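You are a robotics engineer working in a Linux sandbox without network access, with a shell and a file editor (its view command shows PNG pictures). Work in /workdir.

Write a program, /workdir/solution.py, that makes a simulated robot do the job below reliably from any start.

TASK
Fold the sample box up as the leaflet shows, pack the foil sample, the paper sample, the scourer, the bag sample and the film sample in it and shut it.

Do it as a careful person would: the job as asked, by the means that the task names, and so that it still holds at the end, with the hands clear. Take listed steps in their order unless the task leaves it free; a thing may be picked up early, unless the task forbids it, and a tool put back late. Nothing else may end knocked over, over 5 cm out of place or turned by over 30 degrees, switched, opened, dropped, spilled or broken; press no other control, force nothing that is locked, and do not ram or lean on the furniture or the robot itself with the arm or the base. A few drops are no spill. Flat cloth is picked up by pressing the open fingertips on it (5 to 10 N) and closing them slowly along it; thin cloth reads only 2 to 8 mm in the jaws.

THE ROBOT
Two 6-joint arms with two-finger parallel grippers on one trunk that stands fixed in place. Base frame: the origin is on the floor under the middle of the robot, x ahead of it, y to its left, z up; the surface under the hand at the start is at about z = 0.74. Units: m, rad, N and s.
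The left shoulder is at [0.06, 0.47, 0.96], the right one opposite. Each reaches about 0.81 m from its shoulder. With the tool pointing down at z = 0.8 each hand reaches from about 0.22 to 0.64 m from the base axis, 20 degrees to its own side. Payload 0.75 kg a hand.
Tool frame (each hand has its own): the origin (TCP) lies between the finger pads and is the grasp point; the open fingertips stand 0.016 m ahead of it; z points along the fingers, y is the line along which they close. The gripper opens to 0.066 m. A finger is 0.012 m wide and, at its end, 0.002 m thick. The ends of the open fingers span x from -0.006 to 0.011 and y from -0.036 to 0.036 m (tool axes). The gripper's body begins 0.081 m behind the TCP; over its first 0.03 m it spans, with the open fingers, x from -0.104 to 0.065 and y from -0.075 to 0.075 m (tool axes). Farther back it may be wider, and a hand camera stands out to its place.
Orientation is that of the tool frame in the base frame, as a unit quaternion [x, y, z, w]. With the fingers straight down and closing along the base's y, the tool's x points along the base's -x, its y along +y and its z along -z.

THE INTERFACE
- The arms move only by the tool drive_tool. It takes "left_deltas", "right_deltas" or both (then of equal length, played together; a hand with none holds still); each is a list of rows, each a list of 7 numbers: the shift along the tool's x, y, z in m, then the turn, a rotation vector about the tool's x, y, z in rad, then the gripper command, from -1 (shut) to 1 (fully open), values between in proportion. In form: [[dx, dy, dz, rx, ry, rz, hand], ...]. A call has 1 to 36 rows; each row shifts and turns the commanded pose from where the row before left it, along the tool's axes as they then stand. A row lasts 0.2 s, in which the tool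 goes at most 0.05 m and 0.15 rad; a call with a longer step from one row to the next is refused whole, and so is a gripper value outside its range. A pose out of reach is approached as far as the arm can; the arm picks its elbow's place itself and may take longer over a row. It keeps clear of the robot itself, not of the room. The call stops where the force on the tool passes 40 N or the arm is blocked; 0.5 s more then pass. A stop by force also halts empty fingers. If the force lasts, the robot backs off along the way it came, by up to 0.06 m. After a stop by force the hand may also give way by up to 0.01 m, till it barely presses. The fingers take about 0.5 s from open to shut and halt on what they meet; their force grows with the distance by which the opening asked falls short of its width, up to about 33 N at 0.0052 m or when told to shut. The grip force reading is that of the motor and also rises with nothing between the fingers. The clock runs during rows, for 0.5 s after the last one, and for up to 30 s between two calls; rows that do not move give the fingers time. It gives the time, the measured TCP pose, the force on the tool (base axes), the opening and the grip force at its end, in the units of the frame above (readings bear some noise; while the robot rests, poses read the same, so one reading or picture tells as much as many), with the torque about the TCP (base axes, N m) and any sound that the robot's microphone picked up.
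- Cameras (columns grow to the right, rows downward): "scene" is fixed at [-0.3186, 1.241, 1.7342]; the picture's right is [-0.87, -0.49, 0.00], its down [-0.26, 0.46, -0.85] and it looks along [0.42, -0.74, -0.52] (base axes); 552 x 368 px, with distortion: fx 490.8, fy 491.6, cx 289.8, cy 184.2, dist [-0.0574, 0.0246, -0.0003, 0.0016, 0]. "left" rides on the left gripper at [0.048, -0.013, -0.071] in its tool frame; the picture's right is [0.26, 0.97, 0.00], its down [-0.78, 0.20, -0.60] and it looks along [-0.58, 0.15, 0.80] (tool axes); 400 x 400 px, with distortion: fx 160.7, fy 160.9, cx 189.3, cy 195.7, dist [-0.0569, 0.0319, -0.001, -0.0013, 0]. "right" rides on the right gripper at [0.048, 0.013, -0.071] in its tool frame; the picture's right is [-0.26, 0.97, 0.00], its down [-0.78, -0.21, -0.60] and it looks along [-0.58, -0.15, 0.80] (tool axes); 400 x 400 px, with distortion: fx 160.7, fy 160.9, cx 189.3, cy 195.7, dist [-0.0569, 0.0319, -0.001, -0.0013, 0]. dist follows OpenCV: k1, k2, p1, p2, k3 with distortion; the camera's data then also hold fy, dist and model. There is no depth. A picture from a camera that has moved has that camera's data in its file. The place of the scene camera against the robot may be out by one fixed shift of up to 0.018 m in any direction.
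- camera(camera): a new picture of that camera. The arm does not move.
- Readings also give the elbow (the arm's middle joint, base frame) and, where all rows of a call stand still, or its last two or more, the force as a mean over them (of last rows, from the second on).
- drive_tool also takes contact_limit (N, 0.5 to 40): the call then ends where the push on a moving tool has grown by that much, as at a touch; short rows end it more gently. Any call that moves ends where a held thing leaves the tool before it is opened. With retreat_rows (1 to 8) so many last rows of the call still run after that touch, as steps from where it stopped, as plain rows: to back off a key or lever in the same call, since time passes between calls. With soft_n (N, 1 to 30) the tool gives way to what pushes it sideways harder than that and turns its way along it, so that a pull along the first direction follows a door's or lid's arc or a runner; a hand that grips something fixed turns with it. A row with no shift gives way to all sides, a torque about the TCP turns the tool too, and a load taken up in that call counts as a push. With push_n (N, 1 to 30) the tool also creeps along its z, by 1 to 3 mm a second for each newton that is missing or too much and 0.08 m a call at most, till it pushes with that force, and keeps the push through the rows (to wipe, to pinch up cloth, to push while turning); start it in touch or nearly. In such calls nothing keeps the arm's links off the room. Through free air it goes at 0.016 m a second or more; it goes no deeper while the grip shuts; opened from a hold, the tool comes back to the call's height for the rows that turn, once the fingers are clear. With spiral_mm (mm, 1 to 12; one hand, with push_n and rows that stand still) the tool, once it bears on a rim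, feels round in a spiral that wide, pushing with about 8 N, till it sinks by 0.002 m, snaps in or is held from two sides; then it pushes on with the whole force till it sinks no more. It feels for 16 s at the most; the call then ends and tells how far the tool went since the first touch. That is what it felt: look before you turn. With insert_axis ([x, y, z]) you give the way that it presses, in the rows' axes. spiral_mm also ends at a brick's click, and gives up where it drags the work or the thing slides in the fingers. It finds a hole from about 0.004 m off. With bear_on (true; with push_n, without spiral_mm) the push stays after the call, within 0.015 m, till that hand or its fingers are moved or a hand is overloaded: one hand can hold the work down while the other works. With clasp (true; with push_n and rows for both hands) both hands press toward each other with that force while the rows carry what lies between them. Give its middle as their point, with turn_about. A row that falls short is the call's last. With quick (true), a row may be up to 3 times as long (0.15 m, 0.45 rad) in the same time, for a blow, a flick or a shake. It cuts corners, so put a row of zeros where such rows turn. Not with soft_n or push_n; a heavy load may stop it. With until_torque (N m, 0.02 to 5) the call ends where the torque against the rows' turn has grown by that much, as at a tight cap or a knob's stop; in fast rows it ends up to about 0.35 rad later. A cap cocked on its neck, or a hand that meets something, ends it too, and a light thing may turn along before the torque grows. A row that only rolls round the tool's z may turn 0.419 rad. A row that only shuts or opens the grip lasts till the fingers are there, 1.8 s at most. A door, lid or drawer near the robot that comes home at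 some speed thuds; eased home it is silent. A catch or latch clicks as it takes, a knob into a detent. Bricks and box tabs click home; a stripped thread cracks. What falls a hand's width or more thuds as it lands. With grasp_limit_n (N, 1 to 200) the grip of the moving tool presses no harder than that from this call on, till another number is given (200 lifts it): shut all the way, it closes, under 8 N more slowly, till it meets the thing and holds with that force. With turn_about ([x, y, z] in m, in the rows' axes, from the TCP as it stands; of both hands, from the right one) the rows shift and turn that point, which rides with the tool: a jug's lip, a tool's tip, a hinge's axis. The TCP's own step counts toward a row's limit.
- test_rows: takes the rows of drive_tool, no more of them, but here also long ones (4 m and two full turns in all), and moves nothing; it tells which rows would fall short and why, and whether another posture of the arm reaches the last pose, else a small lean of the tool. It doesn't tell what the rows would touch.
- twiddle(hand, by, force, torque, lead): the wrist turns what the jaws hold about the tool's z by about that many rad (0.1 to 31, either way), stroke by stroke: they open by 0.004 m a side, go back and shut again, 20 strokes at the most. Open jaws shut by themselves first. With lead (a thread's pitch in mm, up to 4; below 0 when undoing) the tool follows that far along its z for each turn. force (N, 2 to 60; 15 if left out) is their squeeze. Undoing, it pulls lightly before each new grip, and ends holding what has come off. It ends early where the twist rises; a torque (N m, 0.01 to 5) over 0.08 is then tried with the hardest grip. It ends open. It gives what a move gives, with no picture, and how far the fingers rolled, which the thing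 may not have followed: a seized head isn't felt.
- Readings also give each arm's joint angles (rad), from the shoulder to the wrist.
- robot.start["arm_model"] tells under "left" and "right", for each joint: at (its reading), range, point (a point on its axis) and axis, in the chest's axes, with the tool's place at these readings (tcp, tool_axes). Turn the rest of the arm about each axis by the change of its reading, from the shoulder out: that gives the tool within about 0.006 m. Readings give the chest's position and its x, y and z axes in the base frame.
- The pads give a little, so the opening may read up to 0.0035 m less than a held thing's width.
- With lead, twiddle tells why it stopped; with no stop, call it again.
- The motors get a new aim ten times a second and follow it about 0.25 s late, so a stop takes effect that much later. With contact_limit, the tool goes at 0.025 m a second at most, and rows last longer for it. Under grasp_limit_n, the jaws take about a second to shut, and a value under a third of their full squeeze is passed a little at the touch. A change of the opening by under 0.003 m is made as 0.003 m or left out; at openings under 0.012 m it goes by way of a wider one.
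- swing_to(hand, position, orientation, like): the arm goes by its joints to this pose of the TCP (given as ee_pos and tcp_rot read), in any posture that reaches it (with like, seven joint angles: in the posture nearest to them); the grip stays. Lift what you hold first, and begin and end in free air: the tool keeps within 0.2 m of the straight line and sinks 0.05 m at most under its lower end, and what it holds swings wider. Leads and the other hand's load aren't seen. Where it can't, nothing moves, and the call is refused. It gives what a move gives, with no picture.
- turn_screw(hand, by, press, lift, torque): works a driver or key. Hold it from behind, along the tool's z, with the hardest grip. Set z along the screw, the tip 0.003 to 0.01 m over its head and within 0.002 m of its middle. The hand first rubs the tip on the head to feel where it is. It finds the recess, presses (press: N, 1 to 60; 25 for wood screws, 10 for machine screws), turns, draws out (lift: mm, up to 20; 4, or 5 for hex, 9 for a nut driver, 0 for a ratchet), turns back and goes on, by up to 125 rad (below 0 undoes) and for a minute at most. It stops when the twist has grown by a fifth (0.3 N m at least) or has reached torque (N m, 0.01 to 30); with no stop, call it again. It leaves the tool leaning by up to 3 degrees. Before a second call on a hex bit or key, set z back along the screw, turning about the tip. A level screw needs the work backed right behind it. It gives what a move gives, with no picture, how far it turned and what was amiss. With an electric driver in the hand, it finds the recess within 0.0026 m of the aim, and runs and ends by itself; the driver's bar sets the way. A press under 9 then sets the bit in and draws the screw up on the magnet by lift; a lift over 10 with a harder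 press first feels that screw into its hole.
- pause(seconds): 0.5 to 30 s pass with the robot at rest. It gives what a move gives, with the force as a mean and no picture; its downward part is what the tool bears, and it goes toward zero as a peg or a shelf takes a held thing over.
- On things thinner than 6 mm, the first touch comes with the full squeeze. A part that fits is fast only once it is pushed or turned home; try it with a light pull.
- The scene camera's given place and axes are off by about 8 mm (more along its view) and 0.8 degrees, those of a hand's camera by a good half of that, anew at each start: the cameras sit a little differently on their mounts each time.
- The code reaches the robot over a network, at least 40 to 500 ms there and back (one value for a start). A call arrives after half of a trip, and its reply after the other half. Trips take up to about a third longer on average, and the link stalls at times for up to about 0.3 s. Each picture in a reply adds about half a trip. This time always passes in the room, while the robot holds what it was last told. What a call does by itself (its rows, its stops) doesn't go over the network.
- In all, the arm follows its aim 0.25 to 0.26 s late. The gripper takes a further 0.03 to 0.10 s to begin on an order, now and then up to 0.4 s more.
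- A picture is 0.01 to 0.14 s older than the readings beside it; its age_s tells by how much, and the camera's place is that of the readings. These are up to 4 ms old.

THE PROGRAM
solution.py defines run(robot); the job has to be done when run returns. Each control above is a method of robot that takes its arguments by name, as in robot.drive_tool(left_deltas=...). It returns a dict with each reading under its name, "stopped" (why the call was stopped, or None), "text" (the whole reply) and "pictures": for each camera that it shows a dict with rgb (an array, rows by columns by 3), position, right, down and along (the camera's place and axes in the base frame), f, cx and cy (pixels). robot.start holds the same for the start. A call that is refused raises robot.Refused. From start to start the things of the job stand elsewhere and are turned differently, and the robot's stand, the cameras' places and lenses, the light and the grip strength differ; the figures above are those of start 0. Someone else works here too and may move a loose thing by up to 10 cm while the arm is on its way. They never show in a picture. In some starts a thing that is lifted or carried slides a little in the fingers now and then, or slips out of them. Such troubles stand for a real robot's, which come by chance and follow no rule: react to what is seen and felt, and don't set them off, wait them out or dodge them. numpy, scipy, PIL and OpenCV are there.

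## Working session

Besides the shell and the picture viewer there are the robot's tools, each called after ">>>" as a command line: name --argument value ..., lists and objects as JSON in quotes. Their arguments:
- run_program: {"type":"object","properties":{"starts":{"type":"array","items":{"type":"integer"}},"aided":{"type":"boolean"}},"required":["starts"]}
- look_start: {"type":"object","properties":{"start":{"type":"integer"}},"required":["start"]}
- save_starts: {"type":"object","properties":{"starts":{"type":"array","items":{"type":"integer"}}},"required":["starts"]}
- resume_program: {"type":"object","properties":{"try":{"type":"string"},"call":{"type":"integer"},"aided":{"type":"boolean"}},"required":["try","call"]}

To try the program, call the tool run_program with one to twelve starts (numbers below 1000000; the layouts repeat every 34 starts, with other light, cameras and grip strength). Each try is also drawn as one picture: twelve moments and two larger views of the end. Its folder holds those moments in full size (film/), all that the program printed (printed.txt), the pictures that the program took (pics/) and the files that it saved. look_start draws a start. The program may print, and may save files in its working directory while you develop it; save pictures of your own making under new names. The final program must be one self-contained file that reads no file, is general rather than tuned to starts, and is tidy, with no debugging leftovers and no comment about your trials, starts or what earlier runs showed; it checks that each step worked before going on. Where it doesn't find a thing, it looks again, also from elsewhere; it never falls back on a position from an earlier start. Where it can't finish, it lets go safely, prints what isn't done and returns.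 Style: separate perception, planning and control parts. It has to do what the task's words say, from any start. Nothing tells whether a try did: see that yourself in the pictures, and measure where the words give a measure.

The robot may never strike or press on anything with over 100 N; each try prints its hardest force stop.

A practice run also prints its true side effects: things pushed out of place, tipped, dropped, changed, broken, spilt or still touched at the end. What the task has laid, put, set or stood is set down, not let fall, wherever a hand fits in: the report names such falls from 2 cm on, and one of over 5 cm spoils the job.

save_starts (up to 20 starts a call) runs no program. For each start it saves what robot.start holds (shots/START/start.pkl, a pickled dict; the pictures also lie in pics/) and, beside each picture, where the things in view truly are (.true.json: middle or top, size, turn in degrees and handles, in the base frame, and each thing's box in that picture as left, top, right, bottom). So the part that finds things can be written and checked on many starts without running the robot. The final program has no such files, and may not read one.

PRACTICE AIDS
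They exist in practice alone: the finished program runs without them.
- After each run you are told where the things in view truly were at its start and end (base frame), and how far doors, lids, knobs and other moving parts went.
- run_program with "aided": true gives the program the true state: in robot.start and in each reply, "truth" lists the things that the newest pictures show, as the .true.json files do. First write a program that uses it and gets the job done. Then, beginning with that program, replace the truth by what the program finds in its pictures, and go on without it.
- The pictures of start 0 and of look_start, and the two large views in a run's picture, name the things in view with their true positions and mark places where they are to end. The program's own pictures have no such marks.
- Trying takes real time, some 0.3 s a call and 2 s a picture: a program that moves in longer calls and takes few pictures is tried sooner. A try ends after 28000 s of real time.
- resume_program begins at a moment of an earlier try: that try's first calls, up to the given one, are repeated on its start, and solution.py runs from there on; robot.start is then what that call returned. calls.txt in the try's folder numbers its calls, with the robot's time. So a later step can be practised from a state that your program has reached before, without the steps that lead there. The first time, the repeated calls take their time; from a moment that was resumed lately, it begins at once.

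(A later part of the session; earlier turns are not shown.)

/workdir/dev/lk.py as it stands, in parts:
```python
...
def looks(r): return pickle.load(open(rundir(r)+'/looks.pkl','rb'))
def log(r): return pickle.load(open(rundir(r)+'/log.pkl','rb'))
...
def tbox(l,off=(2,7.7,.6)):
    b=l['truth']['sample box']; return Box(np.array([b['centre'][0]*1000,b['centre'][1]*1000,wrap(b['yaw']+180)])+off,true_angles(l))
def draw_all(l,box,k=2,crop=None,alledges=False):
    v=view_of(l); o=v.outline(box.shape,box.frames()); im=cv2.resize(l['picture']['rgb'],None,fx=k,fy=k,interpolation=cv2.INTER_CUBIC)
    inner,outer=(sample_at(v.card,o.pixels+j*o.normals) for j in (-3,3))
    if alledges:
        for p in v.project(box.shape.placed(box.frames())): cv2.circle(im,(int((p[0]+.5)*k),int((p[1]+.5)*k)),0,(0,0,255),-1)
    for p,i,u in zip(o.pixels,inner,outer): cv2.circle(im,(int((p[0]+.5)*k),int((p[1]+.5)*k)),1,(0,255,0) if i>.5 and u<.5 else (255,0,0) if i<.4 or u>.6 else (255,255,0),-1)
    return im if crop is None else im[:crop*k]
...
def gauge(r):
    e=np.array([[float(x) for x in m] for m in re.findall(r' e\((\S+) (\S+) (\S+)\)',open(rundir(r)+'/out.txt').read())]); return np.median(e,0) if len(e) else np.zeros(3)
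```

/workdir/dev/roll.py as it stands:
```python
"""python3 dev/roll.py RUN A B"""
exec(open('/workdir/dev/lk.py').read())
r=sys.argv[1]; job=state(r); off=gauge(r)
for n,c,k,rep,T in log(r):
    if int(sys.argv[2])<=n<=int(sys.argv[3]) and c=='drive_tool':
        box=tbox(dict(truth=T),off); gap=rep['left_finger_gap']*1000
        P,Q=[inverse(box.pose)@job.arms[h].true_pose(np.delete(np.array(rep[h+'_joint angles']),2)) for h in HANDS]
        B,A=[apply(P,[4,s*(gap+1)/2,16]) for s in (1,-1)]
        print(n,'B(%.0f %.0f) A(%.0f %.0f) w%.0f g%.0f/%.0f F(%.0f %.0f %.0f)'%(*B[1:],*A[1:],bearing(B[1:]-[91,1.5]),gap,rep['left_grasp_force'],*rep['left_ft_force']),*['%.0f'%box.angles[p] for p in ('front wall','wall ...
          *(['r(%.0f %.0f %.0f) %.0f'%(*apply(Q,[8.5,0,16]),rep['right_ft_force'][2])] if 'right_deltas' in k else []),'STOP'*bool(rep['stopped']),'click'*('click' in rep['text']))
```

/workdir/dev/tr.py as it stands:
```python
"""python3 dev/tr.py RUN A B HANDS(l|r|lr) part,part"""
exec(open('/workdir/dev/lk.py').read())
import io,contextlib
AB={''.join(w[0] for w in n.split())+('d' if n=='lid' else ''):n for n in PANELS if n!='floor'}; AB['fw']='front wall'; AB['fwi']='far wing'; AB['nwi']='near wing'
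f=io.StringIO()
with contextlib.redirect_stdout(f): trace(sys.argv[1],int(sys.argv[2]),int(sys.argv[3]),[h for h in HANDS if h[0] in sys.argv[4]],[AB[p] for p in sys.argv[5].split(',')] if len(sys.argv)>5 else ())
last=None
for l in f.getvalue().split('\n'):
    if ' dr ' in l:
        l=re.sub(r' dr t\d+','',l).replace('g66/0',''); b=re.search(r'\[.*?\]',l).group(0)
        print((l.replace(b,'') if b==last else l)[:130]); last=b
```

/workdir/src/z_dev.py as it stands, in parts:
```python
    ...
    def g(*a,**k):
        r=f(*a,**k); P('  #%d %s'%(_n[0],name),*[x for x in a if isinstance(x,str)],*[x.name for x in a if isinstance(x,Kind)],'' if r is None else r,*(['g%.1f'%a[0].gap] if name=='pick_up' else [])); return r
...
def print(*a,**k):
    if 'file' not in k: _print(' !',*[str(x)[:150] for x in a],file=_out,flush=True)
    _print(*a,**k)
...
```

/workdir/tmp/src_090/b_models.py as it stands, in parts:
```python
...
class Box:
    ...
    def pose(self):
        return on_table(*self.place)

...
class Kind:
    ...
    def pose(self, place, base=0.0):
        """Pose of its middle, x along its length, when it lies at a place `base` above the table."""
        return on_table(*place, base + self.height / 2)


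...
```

>>> run_program --starts '[34,37,40,44,47]' --aided true

```text
start 34: the program ran to its end; ended at 786 s after 452 calls; force stops 0; side effects: none; picture: runs/093_start34/film.png
truly, at the start (base frame, m): sample box middle [0.411, 0.006, 0.741], turned -156.0 degrees; foil sample middle [0.556, 0.268, 0.751], turned 87.0 degrees; sample box inside top [0.411, 0.005, 0.743], turned -156.0 degrees; paper sample middle [0.346, 0.368, 0.751], turned -34.0 degrees; scourer middle [0.46, -0.527, 0.751], turned -113.0 degrees; bag sample middle [0.34, -0.399, 0.753], turned 0.0 degrees; film sample middle [0.501, -0.401, 0.753], turned -14.0 degrees; sample box right lid wing middle [0.39, -0.257, 0.741], turned to 0.0 degrees (shut 90.0, open 0.0); sample box lid flap middle [0.547, -0.3, 0.741], turned to 0.0 degrees (shut 90.0, open 0.0); sample box lid middle [0.503, -0.202, 0.741], turned to 0.0 degrees (shut 90.0, open 0.0); sample box right back ear middle [0.333, -0.154, 0.741], turned to 0.0 degrees (shut 90.0, open 0.0); sample box right front ear middle [0.239, 0.056, 0.741], turned to -0.0 degrees (shut 90.0, open 0.0); sample box back wall middle [0.458, -0.1, 0.741], turned to -0.0 degrees (shut 90.0, open 0.0); sample box right side middle [0.286, -0.049, 0.741], turned to 0.0 degrees (shut 90.0, open 0.0); sample box front wall middle [0.363, 0.113, 0.741], turned to -0.0 degrees (shut 90.0, open 0.0); sample box wall top middle [0.35, 0.141, 0.741], turned to -0.0 degrees (shut 90.0, open 0.0)
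truly, at the end (base frame, m): sample box middle [0.427, 0.018, 0.742], turned 174.0 degrees; foil sample middle [0.512, 0.357, 0.751], turned 85.0 degrees; sample box inside top [0.427, 0.016, 0.743], turned 174.0 degrees; paper sample middle [0.346, 0.368, 0.751], turned -34.0 degrees; bag sample middle [0.34, -0.399, 0.753], turned 0.0 degrees; film sample middle [0.501, -0.401, 0.753], turned -14.0 degrees; sample box right lid wing middle [0.277, -0.198, 0.742], turned to 0.0 degrees (shut 90.0, open 0.0); sample box lid middle [0.402, -0.209, 0.741], turned to 0.0 degrees (shut 90.0, open 0.0); sample box lid flap middle [0.39, -0.315, 0.742], turned to 0.0 degrees (shut 90.0, open 0.0); sample box right back ear middle [0.338, -0.058, 0.769], turned to 91.3 degrees (shut 90.0, open 0.0); sample box back wall middle [0.415, -0.098, 0.742], turned to -0.0 degrees (shut 90.0, open 0.0); sample box left back ear middle [0.497, -0.081, 0.769], turned to 80.5 degrees (shut 90.0, open 0.0); sample box left lid wing middle [0.527, -0.226, 0.742], turned to 0.1 degrees (shut 90.0, open 0.0); sample box wall top middle [0.437, 0.104, 0.797], turned to 80.1 degrees (shut 90.0, open 0.0); sample box right side middle [0.319, 0.03, 0.769], turned to 89.2 degrees (shut 90.0, open 0.0); sample box front wall middle [0.437, 0.107, 0.769], turned to 89.6 degrees (shut 90.0, open 0.0)
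truly, parts that move: sample box right lid wing turns from 90 (shut) to 0 (open) degrees: 0 at the start, 0 to 0.7 on the way, 0 at the end; sample box lid flap turns from 90 (shut) to 0 (open) degrees: 0 at the start, 0 to 0 on the way, 0 at the end; sample box lid turns from 90 (shut) to 0 (open) degrees: 0 at the start, -0.1 to 0 on the way, 0 at the end; sample box right back ear turns from 90 (shut) to 0 (open) degrees: 0 at the start, -73.9 to 172 on the way, 91.3 at the end; sample box right front ear turns from 90 (shut) to 0 (open) degrees: -0 at the start, -73.9 to 172 on the way, 89.6 at the end; sample box back wall turns from 90 (shut) to 0 (open) degrees: -0 at the start, -0.5 to 2.2 on the way, -0 at the end; sample box right side turns from 90 (shut) to 0 (open) degrees: 0 at the start, 0 to 159.8 on the way, 89.2 at the end; sample box front wall turns from 90 (shut) to 0 (open) degrees: -0 at the start, -0.1 to 90.6 on the way, 89.6 at the end

start 37: the program ran to its end; ended at 1162 s after 621 calls; force stops 0; side effects: none; picture: runs/093_start37/film.png
truly, at the start (base frame, m): sample box middle [0.34, -0.067, 0.741], turned 172.0 degrees; foil sample middle [0.304, 0.271, 0.751], turned 126.0 degrees; sample box inside top [0.34, -0.069, 0.743], turned 172.0 degrees; paper sample middle [0.644, 0.222, 0.751], turned -25.0 degrees; scourer middle [0.477, -0.569, 0.751], turned 58.0 degrees; bag sample middle [0.275, -0.479, 0.753], turned -17.0 degrees; film sample middle [0.516, -0.475, 0.753], turned -4.0 degrees; sample box lid flap middle [0.295, -0.399, 0.741], turned to 0.0 degrees (shut 90.0, open 0.0); sample box lid middle [0.309, -0.293, 0.741], turned to 0.0 degrees (shut 90.0, open 0.0); sample box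 left lid wing middle [0.434, -0.314, 0.741], turned to 0.0 degrees (shut 90.0, open 0.0); sample box front wall middle [0.356, 0.049, 0.741], turned to -0.0 degrees (shut 90.0, open 0.0); sample box wall top middle [0.36, 0.079, 0.741], turned to -0.0 degrees (shut 90.0, open 0.0); sample box inner wall middle [0.364, 0.109, 0.741], turned to -0.0 degrees (shut 90.0, open 0.0); sample box left front ear middle [0.491, 0.028, 0.741], turned to -0.0 degrees (shut 90.0, open 0.0); sample box right lid wing middle [0.184, -0.28, 0.741], turned to 0.0 degrees (shut 90.0, open 0.0); sample box right front ear middle [0.22, 0.065, 0.741], turned to -0.0 degrees (shut 90.0, open 0.0)
truly, at the end (base frame, m): sample box middle [0.423, 0.015, 0.741], turned 173.0 degrees; foil sample middle [0.38, 0.371, 0.751], turned 0.0 degrees; sample box inside top [0.422, 0.013, 0.743], turned 173.0 degrees; paper sample middle [0.468, 0.295, 0.751], turned 180.0 degrees; scourer middle [0.477, -0.569, 0.751], turned 58.0 degrees; bag sample middle [0.275, -0.479, 0.753], turned -17.0 degrees; film sample middle [0.516, -0.475, 0.753], turned -4.0 degrees; sample box lid flap middle [0.388, -0.284, 0.845], turned to 55.4 degrees (shut 90.0, open 0.0); sample box right lid wing middle [0.294, -0.186, 0.811], turned to 90.2 degrees (shut 90.0, open 0.0); sample box lid middle [0.397, -0.203, 0.789], turned to 6.4 degrees (shut 90.0, open 0.0); sample box left lid wing middle [0.501, -0.21, 0.811], turned to 90.2 degrees (shut 90.0, open 0.0); guide bar middle [0.539, 0.569, 0.751], turned 0.0 degrees; sample box wall top middle [0.433, 0.1, 0.798], turned to 72.3 degrees (shut 90.0, open 0.0); sample box front wall middle [0.433, 0.104, 0.769], turned to 89.8 degrees (shut 90.0, open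 0.0); sample box inner wall middle [0.432, 0.097, 0.772], turned to 106.6 degrees (shut 90.0, open 0.0); sample box back wall middle [0.409, -0.1, 0.749], turned to 16.3 degrees (shut 90.0, open 0.0)
truly, parts that move: sample box lid flap turns from 90 (shut) to 0 (open) degrees: 0 at the start, 0 to 109.9 on the way, 55.4 at the end; sample box lid turns from 90 (shut) to 0 (open) degrees: 0 at the start, -0.1 to 11.9 on the way, 6.4 at the end; sample box left lid wing turns from 90 (shut) to 0 (open) degrees: 0 at the start, 0 to 172 on the way, 90.2 at the end; sample box front wall turns from 90 (shut) to 0 (open) degrees: -0 at the start, -0.1 to 90.6 on the way, 89.8 at the end; sample box wall top turns from 90 (shut) to 0 (open) degrees: -0 at the start, -0 to 80 on the way, 72.3 at the end; sample box inner wall turns from 90 (shut) to 0 (open) degrees: -0 at the start, -0.1 to 134.7 on the way, 106.6 at the end; sample box left front ear turns from 90 (shut) to 0 (open) degrees: -0 at the start, -76.7 to 172 on the way, 89.9 at the end; sample box right lid wing turns from 90 (shut) to 0 (open) degrees: 0 at the start, 0 to 170.2 on the way, 90.2 at the end
Backing off: stopped in row 25 (left hand): the arm was blocked; the commanded pose is now the measured one

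start 40: the program ran to its end; ended at 894 s after 621 calls; force stops 0; side effects: none; picture: runs/093_start40/film.png
truly, at the start (base frame, m): sample box middle [0.42, -0.022, 0.741], turned 171.0 degrees; foil sample middle [0.388, 0.267, 0.751], turned -72.0 degrees; sample box inside top [0.42, -0.023, 0.743], turned 171.0 degrees; paper sample middle [0.537, 0.336, 0.751], turned 48.0 degrees; scourer middle [0.484, -0.537, 0.751], turned -53.0 degrees; bag sample middle [0.371, -0.419, 0.753], turned 10.0 degrees; film sample middle [0.563, -0.407, 0.753], turned 13.0 degrees; sample box right front ear middle [0.302, 0.112, 0.741], turned to -0.0 degrees (shut 90.0, open 0.0); sample box front wall middle [0.437, 0.094, 0.741], turned to -0.0 degrees (shut 90.0, open 0.0); sample box wall top middle [0.442, 0.124, 0.741], turned to -0.0 degrees (shut 90.0, open 0.0); sample box right side middle [0.285, -0.001, 0.741], turned to 0.0 degrees (shut 90.0, open 0.0); sample box inner wall middle [0.446, 0.154, 0.741], turned to -0.0 degrees (shut 90.0, open 0.0); sample box lid middle [0.386, -0.247, 0.741], turned to 0.0 degrees (shut 90.0, open 0.0); sample box back wall middle [0.403, -0.137, 0.741], turned to -0.0 degrees (shut 90.0, open 0.0); sample box right lid wing middle [0.261, -0.232, 0.741], turned to 0.0 degrees (shut 90.0, open 0.0); sample box lid flap middle [0.37, -0.353, 0.741], turned to 0.0 degrees (shut 90.0, open 0.0)
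truly, at the end (base frame, m): sample box middle [0.429, 0.009, 0.741], turned 178.0 degrees; foil sample middle [0.407, 0.376, 0.751], turned -60.0 degrees; sample box inside top [0.429, 0.007, 0.743], turned 178.0 degrees; paper sample middle [0.537, 0.336, 0.751], turned 48.0 degrees; scourer middle [0.484, -0.537, 0.751], turned -53.0 degrees; bag sample middle [0.398, -0.48, 0.753], turned 29.0 degrees; film sample middle [0.563, -0.407, 0.753], turned 13.0 degrees; sample box lid flap middle [0.419, -0.3, 0.828], turned to 57.3 degrees (shut 90.0, open 0.0); sample box right lid wing middle [0.312, -0.207, 0.803], turned to 74.8 degrees (shut 90.0, open 0.0); sample box lid middle [0.422, -0.213, 0.782], turned to -1.0 degrees (shut 90.0, open 0.0); sample box left lid wing middle [0.527, -0.214, 0.803], turned to 88.2 degrees (shut 90.0, open 0.0); sample box wall top middle [0.431, 0.095, 0.797], turned to 80.9 degrees (shut 90.0, open 0.0); sample box front wall middle [0.431, 0.098, 0.769], turned to 89.6 degrees (shut 90.0, open 0.0); sample box inner wall middle [0.431, 0.091, 0.771], turned to 98.2 degrees (shut 90.0, open 0.0); sample box back wall middle [0.425, -0.106, 0.75], turned to 17.5 degrees (shut 90.0, open 0.0); sample box right back ear middle [0.346, -0.074, 0.77], turned to 90.4 degrees (shut 90.0, open 0.0)
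truly, parts that move: sample box right front ear turns from 90 (shut) to 0 (open) degrees: -0 at the start, -73 to 172 on the way, 89.6 at the end; sample box front wall turns from 90 (shut) to 0 (open) degrees: -0 at the start, -0.1 to 90.5 on the way, 89.6 at the end; sample box wall top turns from 90 (shut) to 0 (open) degrees: -0 at the start, -0.7 to 86 on the way, 80.9 at the end; sample box right side turns from 90 (shut) to 0 (open) degrees: 0 at the start, 0 to 159.7 on the way, 89 at the end; sample box inner wall turns from 90 (shut) to 0 (open) degrees: -0 at the start, -0.1 to 129.2 on the way, 98.2 at the end; sample box lid turns from 90 (shut) to 0 (open) degrees: 0 at the start, -1.8 to 4.3 on the way, -1 at the end; sample box back wall turns from 90 (shut) to 0 (open) degrees: -0 at the start, -0.1 to 62.9 on the way, 17.5 at the end; sample box right lid wing turns from 90 (shut) to 0 (open) degrees: 0 at the start, 0 to 148.4 on the way, 74.8 at the end
Backing off: stopped in row 25 (left hand): the arm was blocked; the commanded pose is now the measured one

start 44: the program ran to its end; ended at 676 s after 402 calls; force stops 0; side effects: trial box flap is still touched; picture: runs/093_start44/film.png
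truly, at the start (base frame, m): sample box middle [0.441, 0.032, 0.741], turned -176.0 degrees; foil sample middle [0.368, 0.314, 0.751], turned 165.0 degrees; sample box inside top [0.441, 0.03, 0.743], turned -176.0 degrees; paper sample middle [0.55, 0.291, 0.751], turned -37.0 degrees; scourer middle [0.399, -0.509, 0.751], turned 163.0 degrees; bag sample middle [0.343, -0.37, 0.753], turned -2.0 degrees; film sample middle [0.518, -0.391, 0.753], turned 6.0 degrees; sample box right lid wing middle [0.333, -0.208, 0.741], turned to 0.0 degrees (shut 90.0, open 0.0); sample box right side middle [0.305, 0.022, 0.741], turned to 0.0 degrees (shut 90.0, open 0.0); sample box lid middle [0.458, -0.196, 0.741], turned to 0.0 degrees (shut 90.0, open 0.0); sample box right front ear middle [0.296, 0.137, 0.741], turned to -0.0 degrees (shut 90.0, open 0.0); sample box lid flap middle [0.466, -0.302, 0.741], turned to 0.0 degrees (shut 90.0, open 0.0); sample box right back ear middle [0.313, -0.093, 0.741], turned to 0.0 degrees (shut 90.0, open 0.0); sample box back wall middle [0.45, -0.084, 0.741], turned to -0.0 degrees (shut 90.0, open 0.0); sample box front wall middle [0.432, 0.149, 0.741], turned to -0.0 degrees (shut 90.0, open 0.0); sample box wall top middle [0.43, 0.179, 0.741], turned to -0.0 degrees (shut 90.0, open 0.0)
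truly, at the end (base frame, m): sample box middle [0.345, 0.215, 0.807], turned 122.0 degrees; foil sample middle [0.368, 0.314, 0.751], turned 165.0 degrees; sample box inside top [0.343, 0.214, 0.808], turned 122.0 degrees; paper sample middle [0.507, 0.389, 0.751], turned -30.0 degrees; scourer middle [0.399, -0.509, 0.751], turned 163.0 degrees; bag sample middle [0.346, -0.571, 0.753], turned 150.0 degrees; film sample middle [0.518, -0.391, 0.753], turned 6.0 degrees; sample box inner wall middle [0.387, 0.275, 0.894], turned to 73.0 degrees (shut 90.0, open 0.0); sample box wall top middle [0.411, 0.29, 0.892], turned to 36.3 degrees (shut 90.0, open 0.0); sample box front wall middle [0.411, 0.279, 0.864], turned to 52.7 degrees (shut 90.0, open 0.0); sample box left side middle [0.386, 0.128, 0.867], turned to 88.9 degrees (shut 90.0, open 0.0); sample box right back ear middle [0.227, 0.235, 0.778], turned to 92.6 degrees (shut 90.0, open 0.0); sample box left back ear middle [0.305, 0.098, 0.825], turned to 79.1 degrees (shut 90.0, open 0.0); sample box back wall middle [0.261, 0.146, 0.764], turned to -3.5 degrees (shut 90.0, open 0.0); sample box left lid wing middle [0.246, -0.023, 0.754], turned to 0.8 degrees (shut 90.0, open 0.0); sample box lid middle [0.186, 0.08, 0.715], turned to -3.0 degrees (shut 90.0, open 0.0)
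truly, parts that move: sample box right lid wing turns from 90 (shut) to 0 (open) degrees: 0 at the start, 0 to 0.1 on the way, 0 at the end; sample box right side turns from 90 (shut) to 0 (open) degrees: 0 at the start, 0 to 144.2 on the way, 81.4 at the end; sample box lid turns from 90 (shut) to 0 (open) degrees: 0 at the start, -3 to 0 on the way, -3 at the end; sample box right front ear turns from 90 (shut) to 0 (open) degrees: -0 at the start, -21.5 to 172 on the way, 85.6 at the end; sample box lid flap turns from 90 (shut) to 0 (open) degrees: 0 at the start, 0 to 0 on the way, 0 at the end; sample box right back ear turns from 90 (shut) to 0 (open) degrees: 0 at the start, -21.5 to 172 on the way, 92.6 at the end; sample box back wall turns from 90 (shut) to 0 (open) degrees: -0 at the start, -7.1 to 2.2 on the way, -3.5 at the end; sample box front wall turns from 90 (shut) to 0 (open) degrees: -0 at the start, -0.1 to 90.6 on the way, 52.7 at the end
Backing off: the jaws missed the near front ear
Backing off: the box does not look as it should

start 47: the program ran to its end; ended at 612 s after 400 calls; force stops 0; side effects: trial box on the floor; picture: runs/093_start47/film.png
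truly, at the start (base frame, m): sample box middle [0.394, 0.005, 0.741], turned 151.0 degrees; foil sample middle [0.402, 0.365, 0.751], turned -87.0 degrees; sample box inside top [0.393, 0.004, 0.743], turned 151.0 degrees; paper sample middle [0.552, 0.275, 0.751], turned -108.0 degrees; scourer middle [0.613, -0.445, 0.751], turned -124.0 degrees; bag sample middle [0.413, -0.34, 0.753], turned 40.0 degrees; film sample middle [0.568, -0.33, 0.753], turned 22.0 degrees; sample box left lid wing middle [0.392, -0.258, 0.741], turned to 0.0 degrees (shut 90.0, open 0.0); sample box left back ear middle [0.458, -0.161, 0.741], turned to 0.0 degrees (shut 90.0, open 0.0); sample box lid middle [0.283, -0.194, 0.741], turned to -0.0 degrees (shut 90.0, open 0.0); sample box lid flap middle [0.232, -0.288, 0.741], turned to 0.0 degrees (shut 90.0, open 0.0); sample box back wall middle [0.337, -0.097, 0.741], turned to -0.0 degrees (shut 90.0, open 0.0); sample box right side middle [0.275, 0.072, 0.741], turned to 0.0 degrees (shut 90.0, open 0.0); sample box right front ear middle [0.33, 0.172, 0.741], turned to -0.0 degrees (shut 90.0, open 0.0); sample box left side middle [0.514, -0.061, 0.741], turned to 0.0 degrees (shut 90.0, open 0.0); sample box right back ear middle [0.219, -0.029, 0.741], turned to 0.0 degrees (shut 90.0, open 0.0)
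truly, at the end (base frame, m): sample box middle [0.27, 0.194, 0.788], turned 133.0 degrees; foil sample middle [0.402, 0.365, 0.751], turned -87.0 degrees; sample box inside top [0.268, 0.193, 0.788], turned 133.0 degrees; paper sample middle [0.48, 0.348, 0.751], turned -90.0 degrees; scourer middle [0.613, -0.445, 0.751], turned -124.0 degrees; bag sample middle [0.478, -0.511, 0.753], turned 30.0 degrees; film sample middle [0.497, -0.419, 0.753], turned 30.0 degrees; sample box wall top middle [0.286, 0.293, 0.873], turned to 38.0 degrees (shut 90.0, open 0.0); sample box front wall middle [0.298, 0.279, 0.848], turned to 52.5 degrees (shut 90.0, open 0.0); sample box inner wall middle [0.268, 0.272, 0.869], turned to 73.4 degrees (shut 90.0, open 0.0); sample box right front ear middle [0.24, 0.313, 0.797], turned to 87.2 degrees (shut 90.0, open 0.0); sample box left side middle [0.31, 0.129, 0.872], turned to 87.2 degrees (shut 90.0, open 0.0); sample box right side middle [0.189, 0.26, 0.742], turned to 85.9 degrees (shut 90.0, open 0.0); sample box left back ear middle [0.256, 0.072, 0.817], turned to 78.4 degrees (shut 90.0, open 0.0); sample box right back ear middle [0.168, 0.174, 0.724], turned to 90.1 degrees (shut 90.0, open 0.0); sample box left lid wing middle [0.246, -0.067, 0.762], turned to 0.1 degrees (shut 90.0, open 0.0)
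truly, parts that move: sample box left lid wing turns from 90 (shut) to 0 (open) degrees: 0 at the start, 0 to 0.1 on the way, 0.1 at the end; sample box left back ear turns from 90 (shut) to 0 (open) degrees: 0 at the start, -65.7 to 172 on the way, 78.4 at the end; sample box lid turns from 90 (shut) to 0 (open) degrees: -0 at the start, -0.1 to -0 on the way, -0 at the end; sample box lid flap turns from 90 (shut) to 0 (open) degrees: 0 at the start, 0 to 0.1 on the way, 0 at the end; sample box back wall turns from 90 (shut) to 0 (open) degrees: -0 at the start, -10.2 to 2.2 on the way, -2.2 at the end; sample box right side turns from 90 (shut) to 0 (open) degrees: 0 at the start, 0 to 160.3 on the way, 85.9 at the end; sample box right front ear turns from 90 (shut) to 0 (open) degrees: -0 at the start, -75.1 to 172 on the way, 87.2 at the end; sample box left side turns from 90 (shut) to 0 (open) degrees: 0 at the start, 0 to 158.3 on the way, 87.2 at the end
Backing off: the box does not look as it should
```

```bash
cd /workdir; cat > dev/o.sh <<'E'
# sh dev/o.sh N [FROMSTEP]: compact out.txt of the last N runs, one line a step
for d in $(ls -d /workdir/runs/* | tail -${1:-1}); do echo "== $(basename $d)"; python3 - $d ${2:-3} <<'P'
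import sys,re
out=[]; on=False
for l in open(sys.argv[1]+'/out.txt').read().split('\n'):
    m=re.match(r'(\d+) #(\d+) t(\d+) (.*)',l)
    if m:
        on=int(m[1])>=int(sys.argv[2]); name=m[4]
        if on: out.append('%s#%s'%(m[1],m[2]))
    elif l.startswith(('FAILED','end','Trace')): out.append(l[:150]); on=True
    elif on and l.strip():
        l=re.sub(r' \(the readings are.*|; the commanded pose.*| e\(.*?\)| t\d+| a(0\.9[3-9]|1.00)','',l.strip())
        l=re.sub(r'\[(.*?)\]',lambda m:'[%s]'%' '.join('%.0f'%float(x) for x in m[1].split(',')) if 'place' in name or 'roll' in name or 'shut' in name else '',l) if l.startswith('#') and 'STOP' not in l else l
        if l.startswith('!'): l=l[:50]
        out[-1]+=' |'+re.sub(' +',' ',l)[:110]
print('\n'.join(out))
P
done
E
sh dev/o.sh 5
```

```text
== 093_start34
3#59 |#63 [408 2 24] |#75 [348 26 6] |#87 [338 24 2]
4#87 |#102 fs=-1/0 |#119 fs=14/14 |#137 fs=91/89 ffe=-35/-37 fbe=-38/-37
5#137 |#155 fs=91/89 ffe=94/92 |#179 fs=92/90 fbe=93/92
6#179 |#186 [318 19 4] |#197 [407 27 -2] |#208 [417 29 -3]
7#208 |#224 ns=10/6 |#240 ns=21/21 |#257 ~fbe=93/81 ns=87/87 nfe=-37/-37 nbe=-36/-37
8#257 |#270 STOP stopped in row 7 (left hand): the held thing left the tool |#271 STOP stopped in row 1 (left hand): the held thing left the tool |#277 ~fbe=93/80 ns=86/86 nfe=98/99 |#301 ~ffe=94/80 ~fbe=93/80 ns=87/88 nbe=92/92
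9#301 |#321 iw=15/15 ~ffe=94/78 |#334 iw=59/56 ~ffe=94/78 ~fbe=93/80 |#344 fw=23/21 iw=57/57 ~fs=92/84 ~ffe=94/83 ~fbe=93/80
10#344 |#353 STOP stopped in row 3 (left hand): the held thing left the tool |#363 STOP stopped in row 3 (left hand): the held thing left the tool |#366 STOP stopped in row 3 (left hand): the held thing left the tool |#369 heard: click, click |#373 latch_front_wall True |#378 [428 17 -5] fw=87/90 ~wt=90/80 ~iw=90/99 fs=88/90 ns=92/89
11#378 |#394 ~wt=90/80 ~fbe=93/80 nw=4/0 |#409 ~wt=90/80 ~fbe=93/80 nw=10/0 |#423 ~wt=90/80 ~fbe=93/80 nw=9/0 |#437 ~wt=90/80 ~fbe=93/80 nw=9/0 |#451 ~wt=90/80 ~fbe=93/80 nw=9/0
FAILED it did not take
end #452 t785 fw=90 wt=80 iw=99 bw=-0 ld=0 f=0 fs=90 ffe=90 fbe=80 fw=0 ns=89 nfe=90 nbe=91 nw=0
== 093_start37
3#95 |#99 [344 -64 -7] |#110 [334 20 0]
4#110 |#128 fs=20/19 |#146 fs=92/90 ffe=-36/-38 fbe=-39/-38
5#146 |#159 STOP stopped in row 7 (left hand): the held thing left the tool |#165 fs=89/87 ffe=98/98 ~fbe=-39/-34 |#189 fs=92/91 fbe=93/92
6#189 |#196 [326 24 2] |#207 [413 29 -3]
7#207 |#224 ns=18/18 |#241 ~fbe=93/81 ns=86/88 nfe=-34/-36 nbe=-34/-36
8#241 |#246 STOP stopped in row 25 (left hand): the arm was blocked |! Backing off: stopped in row 25 (left hand): the  |#261 ~fbe=93/77 ns=98/86 nfe=48/51 |#282 ~fbe=93/77 ns=88/88 nfe=93/92 |#306 ~ffe=98/93 ~fbe=93/76 ns=103/88 nbe=103/93
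9#306 |#326 a0.90 iw=18/16 ~ffe=98/91 ~ns=103/88 |#339 a0.85 iw=62/58 ~ffe=98/91 ~fbe=93/76 ~ns=103/88 ~nbe=103/93 |#349 a0.88 fw=23/21 iw=57/58 ~ffe=98/91 ~fbe=93/76 ~ns=103/88 ~nbe=103/93
10#349 |#358 STOP stopped in row 3 (left hand): the held thing left the tool |#369 STOP stopped in row 3 (left hand): the held thing left the tool |#373 heard: click, click |#377 latch_front_wall True |#382 [428 11 -6] fw=89/90 ~wt=90/80 ~iw=90/99 fs=90/91 ns=91/89 ~nbe=103/93
11#382 |#400 ~wt=90/80 ~fbe=93/76 ~nbe=103/93 nw=26/19 |#417 ~wt=90/80 ~fbe=93/76 fw=21/20 ~nbe=103/93 ~nw=26/19 |#434 ~wt=90/80 ~iw=90/99 f=24/19 ~nbe=103/93 ~nw=26/19 |#450 ~iw=90/99 ~fbe=93/76 ~nbe=103/93 nw=91/92 |#461 ~iw=90/99 ~fbe=93/76 fw=91/90 ~nbe=103/93 |#471 ~iw=90/99 f=57/56 ~fbe=93/76 ~nbe=103/93
12#471 |#491 ~wt=90/72 ~iw=90/107 bw=21/16 ~fbe=93/86 ~nbe=103/93
13#491 |#504 pick_up foil sample g33.2 |#525 pick_up foil sample g33.2 |#546 pick_up foil sample g33.2 |#567 pick_up foil sample g33.2 |#588 pick_up foil sample g33.2 |#609 pick_up foil sample g33.2
FAILED it did not take
end #621 t1160 fw=90 wt=72 iw=107 bw=16 ld=6 f=55 fs=88 ffe=90 fbe=86 fw=90 ns=89 nfe=90 nbe=93 nw=90
== 093_start40
3#97 |#101 [417 -21 -8] |#112 [341 23 0]
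4#112 |#124 STOP stopped in row 3 (left hand): the held thing left the tool |#130 fs=19/19 |#148 fs=89/86 ffe=-33/-36 fbe=-37/-36
5#148 |#166 fs=87/86 ffe=94/91 ~fbe=-37/-31 |#190 fs=88/86 fbe=91/90
6#190 |#197 [339 19 -1] |#208 [410 28 -4]
7#208 |#225 ns=19/17 |#242 ~fbe=91/84 ns=83/85 nfe=-31/-34 nbe=-33/-34
8#242 |#247 STOP stopped in row 25 (left hand): the arm was blocked |! Backing off: stopped in row 25 (left hand): the  |#262 ~fbe=91/82 ns=81/82 nfe=51/51 |#283 ~fbe=91/80 ns=85/85 nfe=93/93 |#307 a0.88 ~ffe=94/79 ~fbe=91/80 ns=83/86 nbe=90/91
9#307 |#327 iw=13/13 ~ffe=94/79 |#340 iw=60/57 ~ffe=94/79 ~fbe=91/80 |#350 a0.92 fw=20/18 iw=57/58 ~ffe=94/81 ~fbe=91/80
10#350 |#358 STOP stopped in row 3 (left hand): the held thing left the tool |#373 heard: click, click |#377 latch_front_wall True |#382 [427 5 -6] fw=88/90 fs=87/89 ns=92/89
11#382 |#400 ~fbe=91/80 nw=33/19 |#417 ~fbe=91/80 fw=23/20 ~nw=33/19 |#434 f=25/18 ~fbe=91/80 ~nw=33/19 |#450 ~fbe=91/80 nw=92/75 |#461 ~fbe=91/80 fw=85/88 ~nw=92/75 |#471 a0.85 f=59/57 ~fbe=91/80 ~nw=92/75
12#471 |#491 ~wt=90/81 ~iw=90/98 bw=17/18
13#491 |#504 pick_up foil sample g33.3 |#525 pick_up foil sample g33.3 |#546 pick_up foil sample g33.3 |#567 pick_up foil sample g33.3 |#588 pick_up foil sample g33.1 |#609 pick_up foil sample g33.3
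FAILED it did not take
end #621 t893 fw=90 wt=81 iw=98 bw=18 ld=-1 f=57 fs=89 ffe=90 fbe=87 fw=88 ns=89 nfe=90 nbe=90 nw=75
== 093_start44
3#97 |#101 [434 33 4] |#112 [341 27 1]
4#112 |#124 STOP stopped in row 2 (left hand): the held thing left the tool |#130 fs=18/18 |#148 fs=91/88 ffe=-34/-36 fbe=-37/-36
5#148 |#166 fs=90/89 ffe=94/91 |#185 STOP stopped in row 7 (right hand): the held thing left the tool |#191 fs=87/86 fbe=98/97
6#191 |#198 [330 18 -0] |#209 [410 28 -3] |#220 [416 30 -3]
7#220 |#237 ns=18/17 |#255 ~fbe=98/89 ns=108/81 nfe=18/-7 nbe=12/-7
8#255 |! Backing off: the jaws missed the near front ear |#274 ~fbe=98/87 ns=81/81 nfe=-4/-7 ~nbe=12/-7 |#295 ~fbe=98/79 ns=82/82 nfe=91/92 ~nbe=12/-7 |#319 ~ffe=94/82 ~fbe=98/79 ns=86/82 nbe=98/94
9#319 |#339 iw=16/14 ~ffe=94/81 |#352 iw=60/56 ~ffe=94/81 ~fbe=98/79 |#362 fw=22/19 iw=56/57 ~ffe=94/83 ~fbe=98/79
10#362 |#370 STOP stopped in row 2 (left hand): the held thing left the tool |#381 STOP stopped in row 1 (left hand): the held thing left the tool |#393 latch_front_wall False |#398 [444 19 -6] a0.01 fw=90/89 ~wt=90/50 ~iw=90/112 ~bw=0/-7 fs=87/89 ~fbe=98/79 ns=86/88 |! Backing off: the box does not look as it should
FAILED the box does not look as it should
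end #402 t675 fw=53 wt=36 iw=73 bw=-4 ld=-0 f=0 fs=89 ffe=90 fbe=79 fw=0 ns=81 nfe=86 nbe=93 nw=0
== 093_start47
3#118 |#122 [394 5 -29] |#133 [335 28 -3]
4#133 |#150 fs=13/13 |#168 fs=90/86 ffe=-31/-34 fbe=-35/-34
5#168 |#186 fs=88/87 ffe=94/91 |#210 fs=89/87 fbe=93/92
6#210 |#217 [325 27 -1] |#228 [410 29 -3] |#239 [416 29 -3]
7#239 |#256 ns=16/16 |#273 ~fbe=93/78 ns=86/86 nfe=-38/-36 nbe=-34/-36
8#273 |#291 ~fbe=93/78 ns=86/86 nfe=93/94 |#315 ~ffe=94/82 ~fbe=93/78 ns=86/87 nbe=91/92
9#315 |#335 iw=13/13 ~ffe=94/81 |#348 iw=60/58 ~ffe=94/81 ~fbe=93/78 |#358 fw=23/22 iw=59/58 ~fs=89/84 ~ffe=94/83 ~fbe=93/78
10#358 |#366 STOP stopped in row 3 (left hand): the held thing left the tool |#379 STOP stopped in row 2 (left hand): the held thing left the tool |#380 STOP stopped in row 1 (left hand): the held thing left the tool |#383 STOP stopped in row 2 (left hand): the held thing left the tool |#391 latch_front_wall False |#396 [419 19 -4] a0.00 fw=90/89 ~wt=90/52 ~iw=90/108 ~bw=0/-10 fs=89/88 ~fbe=93/78 ns=86/88 |! Backing off: the box does not look as it should
FAILED the box does not look as it should
end #400 t612 fw=53 wt=38 iw=74 bw=-2 ld=-0 f=0 fs=87 ffe=88 fbe=78 fw=0 ns=86 nfe=87 nbe=90 nw=0
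```

```bash
cd /workdir && python3 dev/roll.py 093_start34 348 373; echo; python3 dev/roll.py 093_start44 368 393
```

```text
348 B(98 54) A(56 105) w82 g66/1 F(2 0 4) 83 1 57 84 88 92  
349 B(97 46) A(50 75) w83 g54/0 F(-14 10 5) 83 4 80 84 88 92  
350 B(99 28) A(52 56) w73 g54/0 F(-15 10 6) 82 7 100 84 88 92  
351 B(95 23) A(50 50) w80 g51/0 F(4 -2 7) 83 8 107 86 88 92  
352 B(95 12) A(53 38) w69 g49/2 F(6 -2 7) 85 9 118 88 90 89  
353 B(92 14) A(58 30) w86 g36/1 F(-0 -0 1) 88 9 131 90 90 90 STOP 
354 B(91 15) A(59 30) w91 g34/4 F(-4 3 -0) 89 9 133 90 90 90  
355 B(90 26) A(81 26) w93 g8/31 F(-15 13 1) 91 57 123 90 90 90  
356 B(90 25) A(81 25) w92 g8/31 F(-14 12 2) 90 58 121 90 90 90 r(4 -36 17) -8  
357 B(90 25) A(81 25) w92 g8/31 F(-12 10 2) 90 58 121 90 90 90 r(3 -36 142) -9  
359 B(90 25) A(81 25) w93 g8/31 F(-7 6 2) 90 59 121 90 90 90 r(-74 93 83) 7  
360 B(89 26) A(80 25) w94 g8/31 F(-7 5 1) 90 59 121 90 90 90 r(-74 98 71) 9  
361 B(89 26) A(80 25) w95 g8/32 F(-8 5 1) 90 59 121 90 90 90 r(-71 96 66) 8  
362 B(91 24) A(80 24) w90 g10/9 F(4 -4 2) 90 54 122 90 90 90  
363 B(92 23) A(81 23) w88 g10/6 F(-7 6 -2) 90 57 121 90 90 90 r(-71 97 61) -1 STOP 
364 B(92 23) A(82 23) w87 g10/7 F(-5 6 -0) 90 57 121 90 90 90 r(-71 97 61) 3  
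365 B(92 23) A(82 23) w87 g10/6 F(-7 6 -1) 90 58 120 90 90 90 r(-71 97 61) 9  
366 B(91 24) A(81 24) w89 g10/3 F(-4 4 0) 90 60 119 90 89 90 r(-71 96 60) -2 STOP 
367 B(91 24) A(81 24) w90 g9/3 F(-4 4 0) 90 60 119 90 89 90 r(-71 97 60) 17  
368 B(92 24) A(81 24) w89 g9/3 F(-4 4 0) 90 64 116 90 89 90 r(-71 97 60) 21  
369 B(92 24) A(81 24) w89 g10/4 F(-3 3 -0) 90 80 100 90 89 90 r(-70 96 57) 23  click
370 B(96 27) A(74 27) w80 g20/0 F(-14 12 -1) 90 80 99 90 89 90  
371 B(98 27) A(76 27) w75 g20/0 F(-11 11 -1) 90 80 99 90 89 90 r(-68 101 91) -11  
372 B(98 28) A(76 27) w75 g20/0 F(-11 8 -1) 90 80 99 90 89 90 r(-63 52 172) -10  
373 B(104 137) A(83 136) w84 g20/0 F(9 -8 -5) 90 80 99 90 89 90  

368 B(97 30) A(48 59) w79 g55/1 F(-7 4 9) 81 8 98 84 82 91  
369 B(92 26) A(46 54) w88 g53/7 F(0 -1 15) 84 7 101 84 84 91  
370 B(97 6) A(55 31) w32 g48/1 F(-8 4 2) 88 10 128 89 89 90 STOP 
371 B(97 5) A(55 31) w32 g49/2 F(1 -3 0) 88 10 128 89 89 89  
372 B(89 13) A(57 27) w100 g34/4 F(-16 10 -0) 89 9 134 89 89 90  
373 B(87 23) A(78 23) w99 g8/21 F(-28 23 1) 91 56 123 90 90 90  
374 B(89 23) A(79 23) w96 g8/21 F(-26 20 1) 90 58 122 90 90 90 r(1 -41 19) -8  
375 B(88 24) A(78 23) w99 g8/21 F(-22 18 3) 90 58 121 90 90 90 r(2 -40 144) -8  
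377 B(89 23) A(79 22) w97 g8/21 F(-14 11 2) 90 59 121 90 90 90 r(-77 89 84) 7  
378 B(89 23) A(80 22) w95 g8/21 F(-12 10 2) 90 59 120 90 90 90 r(-79 92 70) 10  
379 B(89 23) A(80 23) w95 g8/21 F(-11 9 2) 90 59 120 90 90 90 r(-77 91 65) 9  
380 B(88 23) A(77 23) w98 g10/12 F(-13 10 3) 90 55 122 89 88 90  
381 B(89 21) A(79 21) w97 g8/24 F(-19 15 -1) 90 58 121 89 89 90 r(-74 93 64) -2 STOP 
382 B(88 21) A(79 21) w98 g8/25 F(-16 13 -2) 90 59 121 89 89 90 r(-74 93 63) 4  
383 B(89 21) A(80 21) w95 g8/24 F(-14 11 -2) 90 59 120 89 89 90 r(-75 94 62) 4  
384 B(89 21) A(80 21) w95 g8/25 F(-13 10 -2) 90 59 120 89 89 90 r(-75 94 61) 12  
385 B(89 21) A(80 20) w95 g8/25 F(-11 9 -2) 90 60 120 89 89 90 r(-75 94 60) 17  
386 B(89 21) A(80 20) w95 g8/24 F(-11 8 -2) 90 60 120 89 89 90 r(-76 94 62) 23  
387 B(89 18) A(80 18) w96 g8/25 F(10 -8 5) 90 60 119 89 89 90  
388 B(89 18) A(80 18) w96 g8/25 F(14 -11 6) 90 61 119 89 89 90  
389 B(89 19) A(80 19) w95 g8/26 F(-26 20 4) 90 61 119 89 89 90  
390 B(91 24) A(70 23) w89 g20/0 F(-26 21 1) 90 73 92 89 88 90  
391 B(91 18) A(71 17) w92 g18/2 F(5 -3 -0) 89 58 110 89 88 90 r(-72 94 93) -9  
392 B(90 17) A(70 16) w94 g18/2 F(3 -2 1) 89 58 110 89 88 90 r(-66 47 176) -9  
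393 B(81 124) A(62 123) w94 g18/2 F(5 -5 -8) 89 56 110 89 88 90  
```

```bash
cd /workdir && cat > tmp/t5.py <<'E'
exec(open('/workdir/dev/lk.py').read())
for r in ('34','37','40','44','47'):
    G=log('093_start'+r); i=[i for i,g in enumerate(G) if g[2].get('grasp_limit_n')==200][0]
    print(r,' '.join('%s%.1f/%.0f%s%s'%('L%d:'%len(k['left_deltas']) if 'left_deltas' in k else '',rep['left_finger_gap']*1000,rep['left_grasp_force'],'S'*bool(rep['stopped']),'C'*('click' in rep['text'])) for n,c,k,rep,T in G[i-1:i+11]))
    if r=='44': print([g[3]['stopped'] for g in G[i:i+3]]); print([l for l in G[i][3]['text'].split('\n') if not l.startswith(('left_','right_','chest'))])
E
python3 tmp/t5.py | cut -c1-600; python3 dev/tr.py 093_start37 243 247 lr ns,nfe; python3 dev/tr.py 093_start44 243 251 l ns,nfe;  python3 dev/tr.py 093_start40 439 446 r nwi; python3 dev/tr.py 093_start34 380 390 r nwi
```

```text
34 7.9/32 L4:10.1/9 9.7/6S 9.7/7 9.5/6 9.5/3S 9.4/3 9.4/3 9.5/4C L4:20.5/0 20.5/0 20.5/0
37 8.1/32 L4:10.3/9 9.7/6 10.3/5S 9.2/8 9.2/3 9.2/3 9.5/4C L4:20.5/0 20.5/0 20.5/0 L5:20.5/0
40 8.2/30 L4:8.3/24 8.8/8 8.6/10 9.3/4 9.4/5 9.4/5C L4:20.3/0 20.3/0 20.3/0 L5:20.3/0 20.3/0
44 8.4/21 L4:9.5/12 8.1/24S 8.4/25 8.4/24 8.4/25 8.4/25 8.4/24 L3:8.4/25 L3:8.4/25 L3:8.4/26 L4:20.4/0
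[None, 'stopped in row 1 (left hand): the held thing left the tool; the commanded pose is now the measured one', None]
['time: 642.4', "left joints allow a turn about the tool's z of: [3.665, -2.443]"]
47 8.1/29 L4:10.9/8 9.9/6 9.6/5 10.5/3S 13.3/2S 9.9/4 9.6/3 8.1/30S 8.1/30 L3:8.1/30 L3:8.1/30
243 [421 24 -4.3]  l(-136 121 61)g49/0 F(2 -4 5) r(28 -24 5)g40/0 F(2 2 17) 88 -36 
244   l(-136 120 41)g40/0 F(3 -4 6) r(28 -24 5)g40/0 F(2 1 17) 88 -36 
245 [417 25 -2.3]  l(-124 127 39)g4/33 F(4 2 4) r(30 -25 5)g40/0 F(2 2 19) 82 -13 
246 [422 19 -3.3]  l(-68 84 39)g13/33 F(3 -4 3) r(30 -24 6)g40/0 F(2 2 2) 94 94 stopped in row 25 (left hand): the arm was blocked
247   l(-67 82 41)g27/0 F(-5 7 0) r(30 -24 6)g40/0 F(1 0 0) 90 91 
243 [427 28 -3.0]  l(-146 48 30) F(2 -4 6) 17 0 
244   l(-142 48 7) F(-2 1 6) 17 0 
245 [431 26 -4.0]  l(-116 48 28) F(-17 15 3) 39 0 
246 [437 23 -5.0]  l(-56 47 38) F(-17 12 2) 121 0 
247   l(-48 47 30) F(-13 10 16) 138 -6 
248   l(-46 47 28) F(4 -4 19) 143 -17 
249   l(-50 48 24) F(3 -2 21) 144 -21 
250   l(-52 47 23) F(4 -5 21) 144 -22 
251   l(-105 48 97) F(-1 2 -10) 81 -7 
440 [430 10 -6.5]  r(-131 -245 31) F(2 2 6) 19 
441   r(-130 -244 17) F(1 1 6) 19 
442 [428 13 -4.5]  r(-108 -245 26) F(-13 -2 -9) 35 
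443 [427 19 0.5]  r(-69 -245 33) F(-15 -5 8) 99 
444   r(-65 -247 13) F(-12 -5 15) 135 
445   r(-63 -247 12) F(-9 -8 17) 148 
446   r(-115 -241 97) F(-1 -1 -9) 75 
381 [430 17 -5.9]  r(-124 -245 23) F(2 3 6) 0 
382   r(-122 -248 12) F(-5 -6 6) 0 
383   r(-122 -245 5) F(-7 -7 7) 0 
384   r(-118 -247 4) F(-8 -7 4) 0 
385   r(-116 -246 5) F(-8 -9 4) 0 
386   r(-117 -248 1) F(-9 -6 18) 0 
387   r(-117 -248 1)g62/5 F(-10 -6 16) 1 
388 [430 16 -5.9]  r(-113 -247 9)g52/0 F(-9 -5 10) 0 
389   r(-114 -245 40) F(1 0 -10) 0 
390   r(-118 -244 90) F(10 10 -4) 0 
```

```bash
cd /workdir && cat > tmp/t6.py <<'E'
exec(open('/workdir/dev/lk.py').read())
ims=[]
for r,n in (('093_start40',450),('093_start34',409),('093_start44',255),('093_start37',306)):
    L=looks(r); g=[l for l in L if l['n']==n][0]['group']; ls=[l for l in L if l.get('group')==g]
    for l in ls: ims.append(draw_all(l,tbox(ls[-1],gauge(r)),1))
cv2.imwrite('tmp/a.png',np.vstack([np.hstack([i[:300] for i in ims[:4]]),np.hstack([i[:300] for i in ims[4:]])])[:,:,::-1])
for r in ('34','37','40','44','47'):
    G=log('093_start'+r); s=[]
    for i,(n,c,k,rep,T) in enumerate(G):
        if k.get('grasp_limit_n')==30 and len(k.get('left_deltas') or k.get('right_deltas'))==4:
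            h='left' if 'left_deltas' in k else 'right'; s.append('%s%d:%.1f>%.1f'%(h[0],n,rep[h+'_joint angles'][6],G[i+1][3][h+'_joint angles'][6]))
    print(r,*s)
E
python3 tmp/t6.py
```

```text
34 l141:-0.7>1.7 r165:-0.8>1.7 l261:2.7>-0.1 r287:-0.2>-2.8
37 l150:-0.8>1.6 r175:-0.9>1.7 l245:2.7>0.1 l268:1.8>-0.1 r292:2.9>0.2
40 l152:-0.8>1.6 r176:-0.9>1.6 l246:2.7>0.1 l269:1.7>-0.1 r293:2.8>0.2
44 l152:-0.8>1.6 r176:-0.9>1.7 l259:2.2>2.2 l281:2.5>-0.2 r305:2.6>0.2
47 l172:-0.8>1.6 r196:-0.8>1.8 l277:2.7>-0.1 r301:-0.2>-2.9
```

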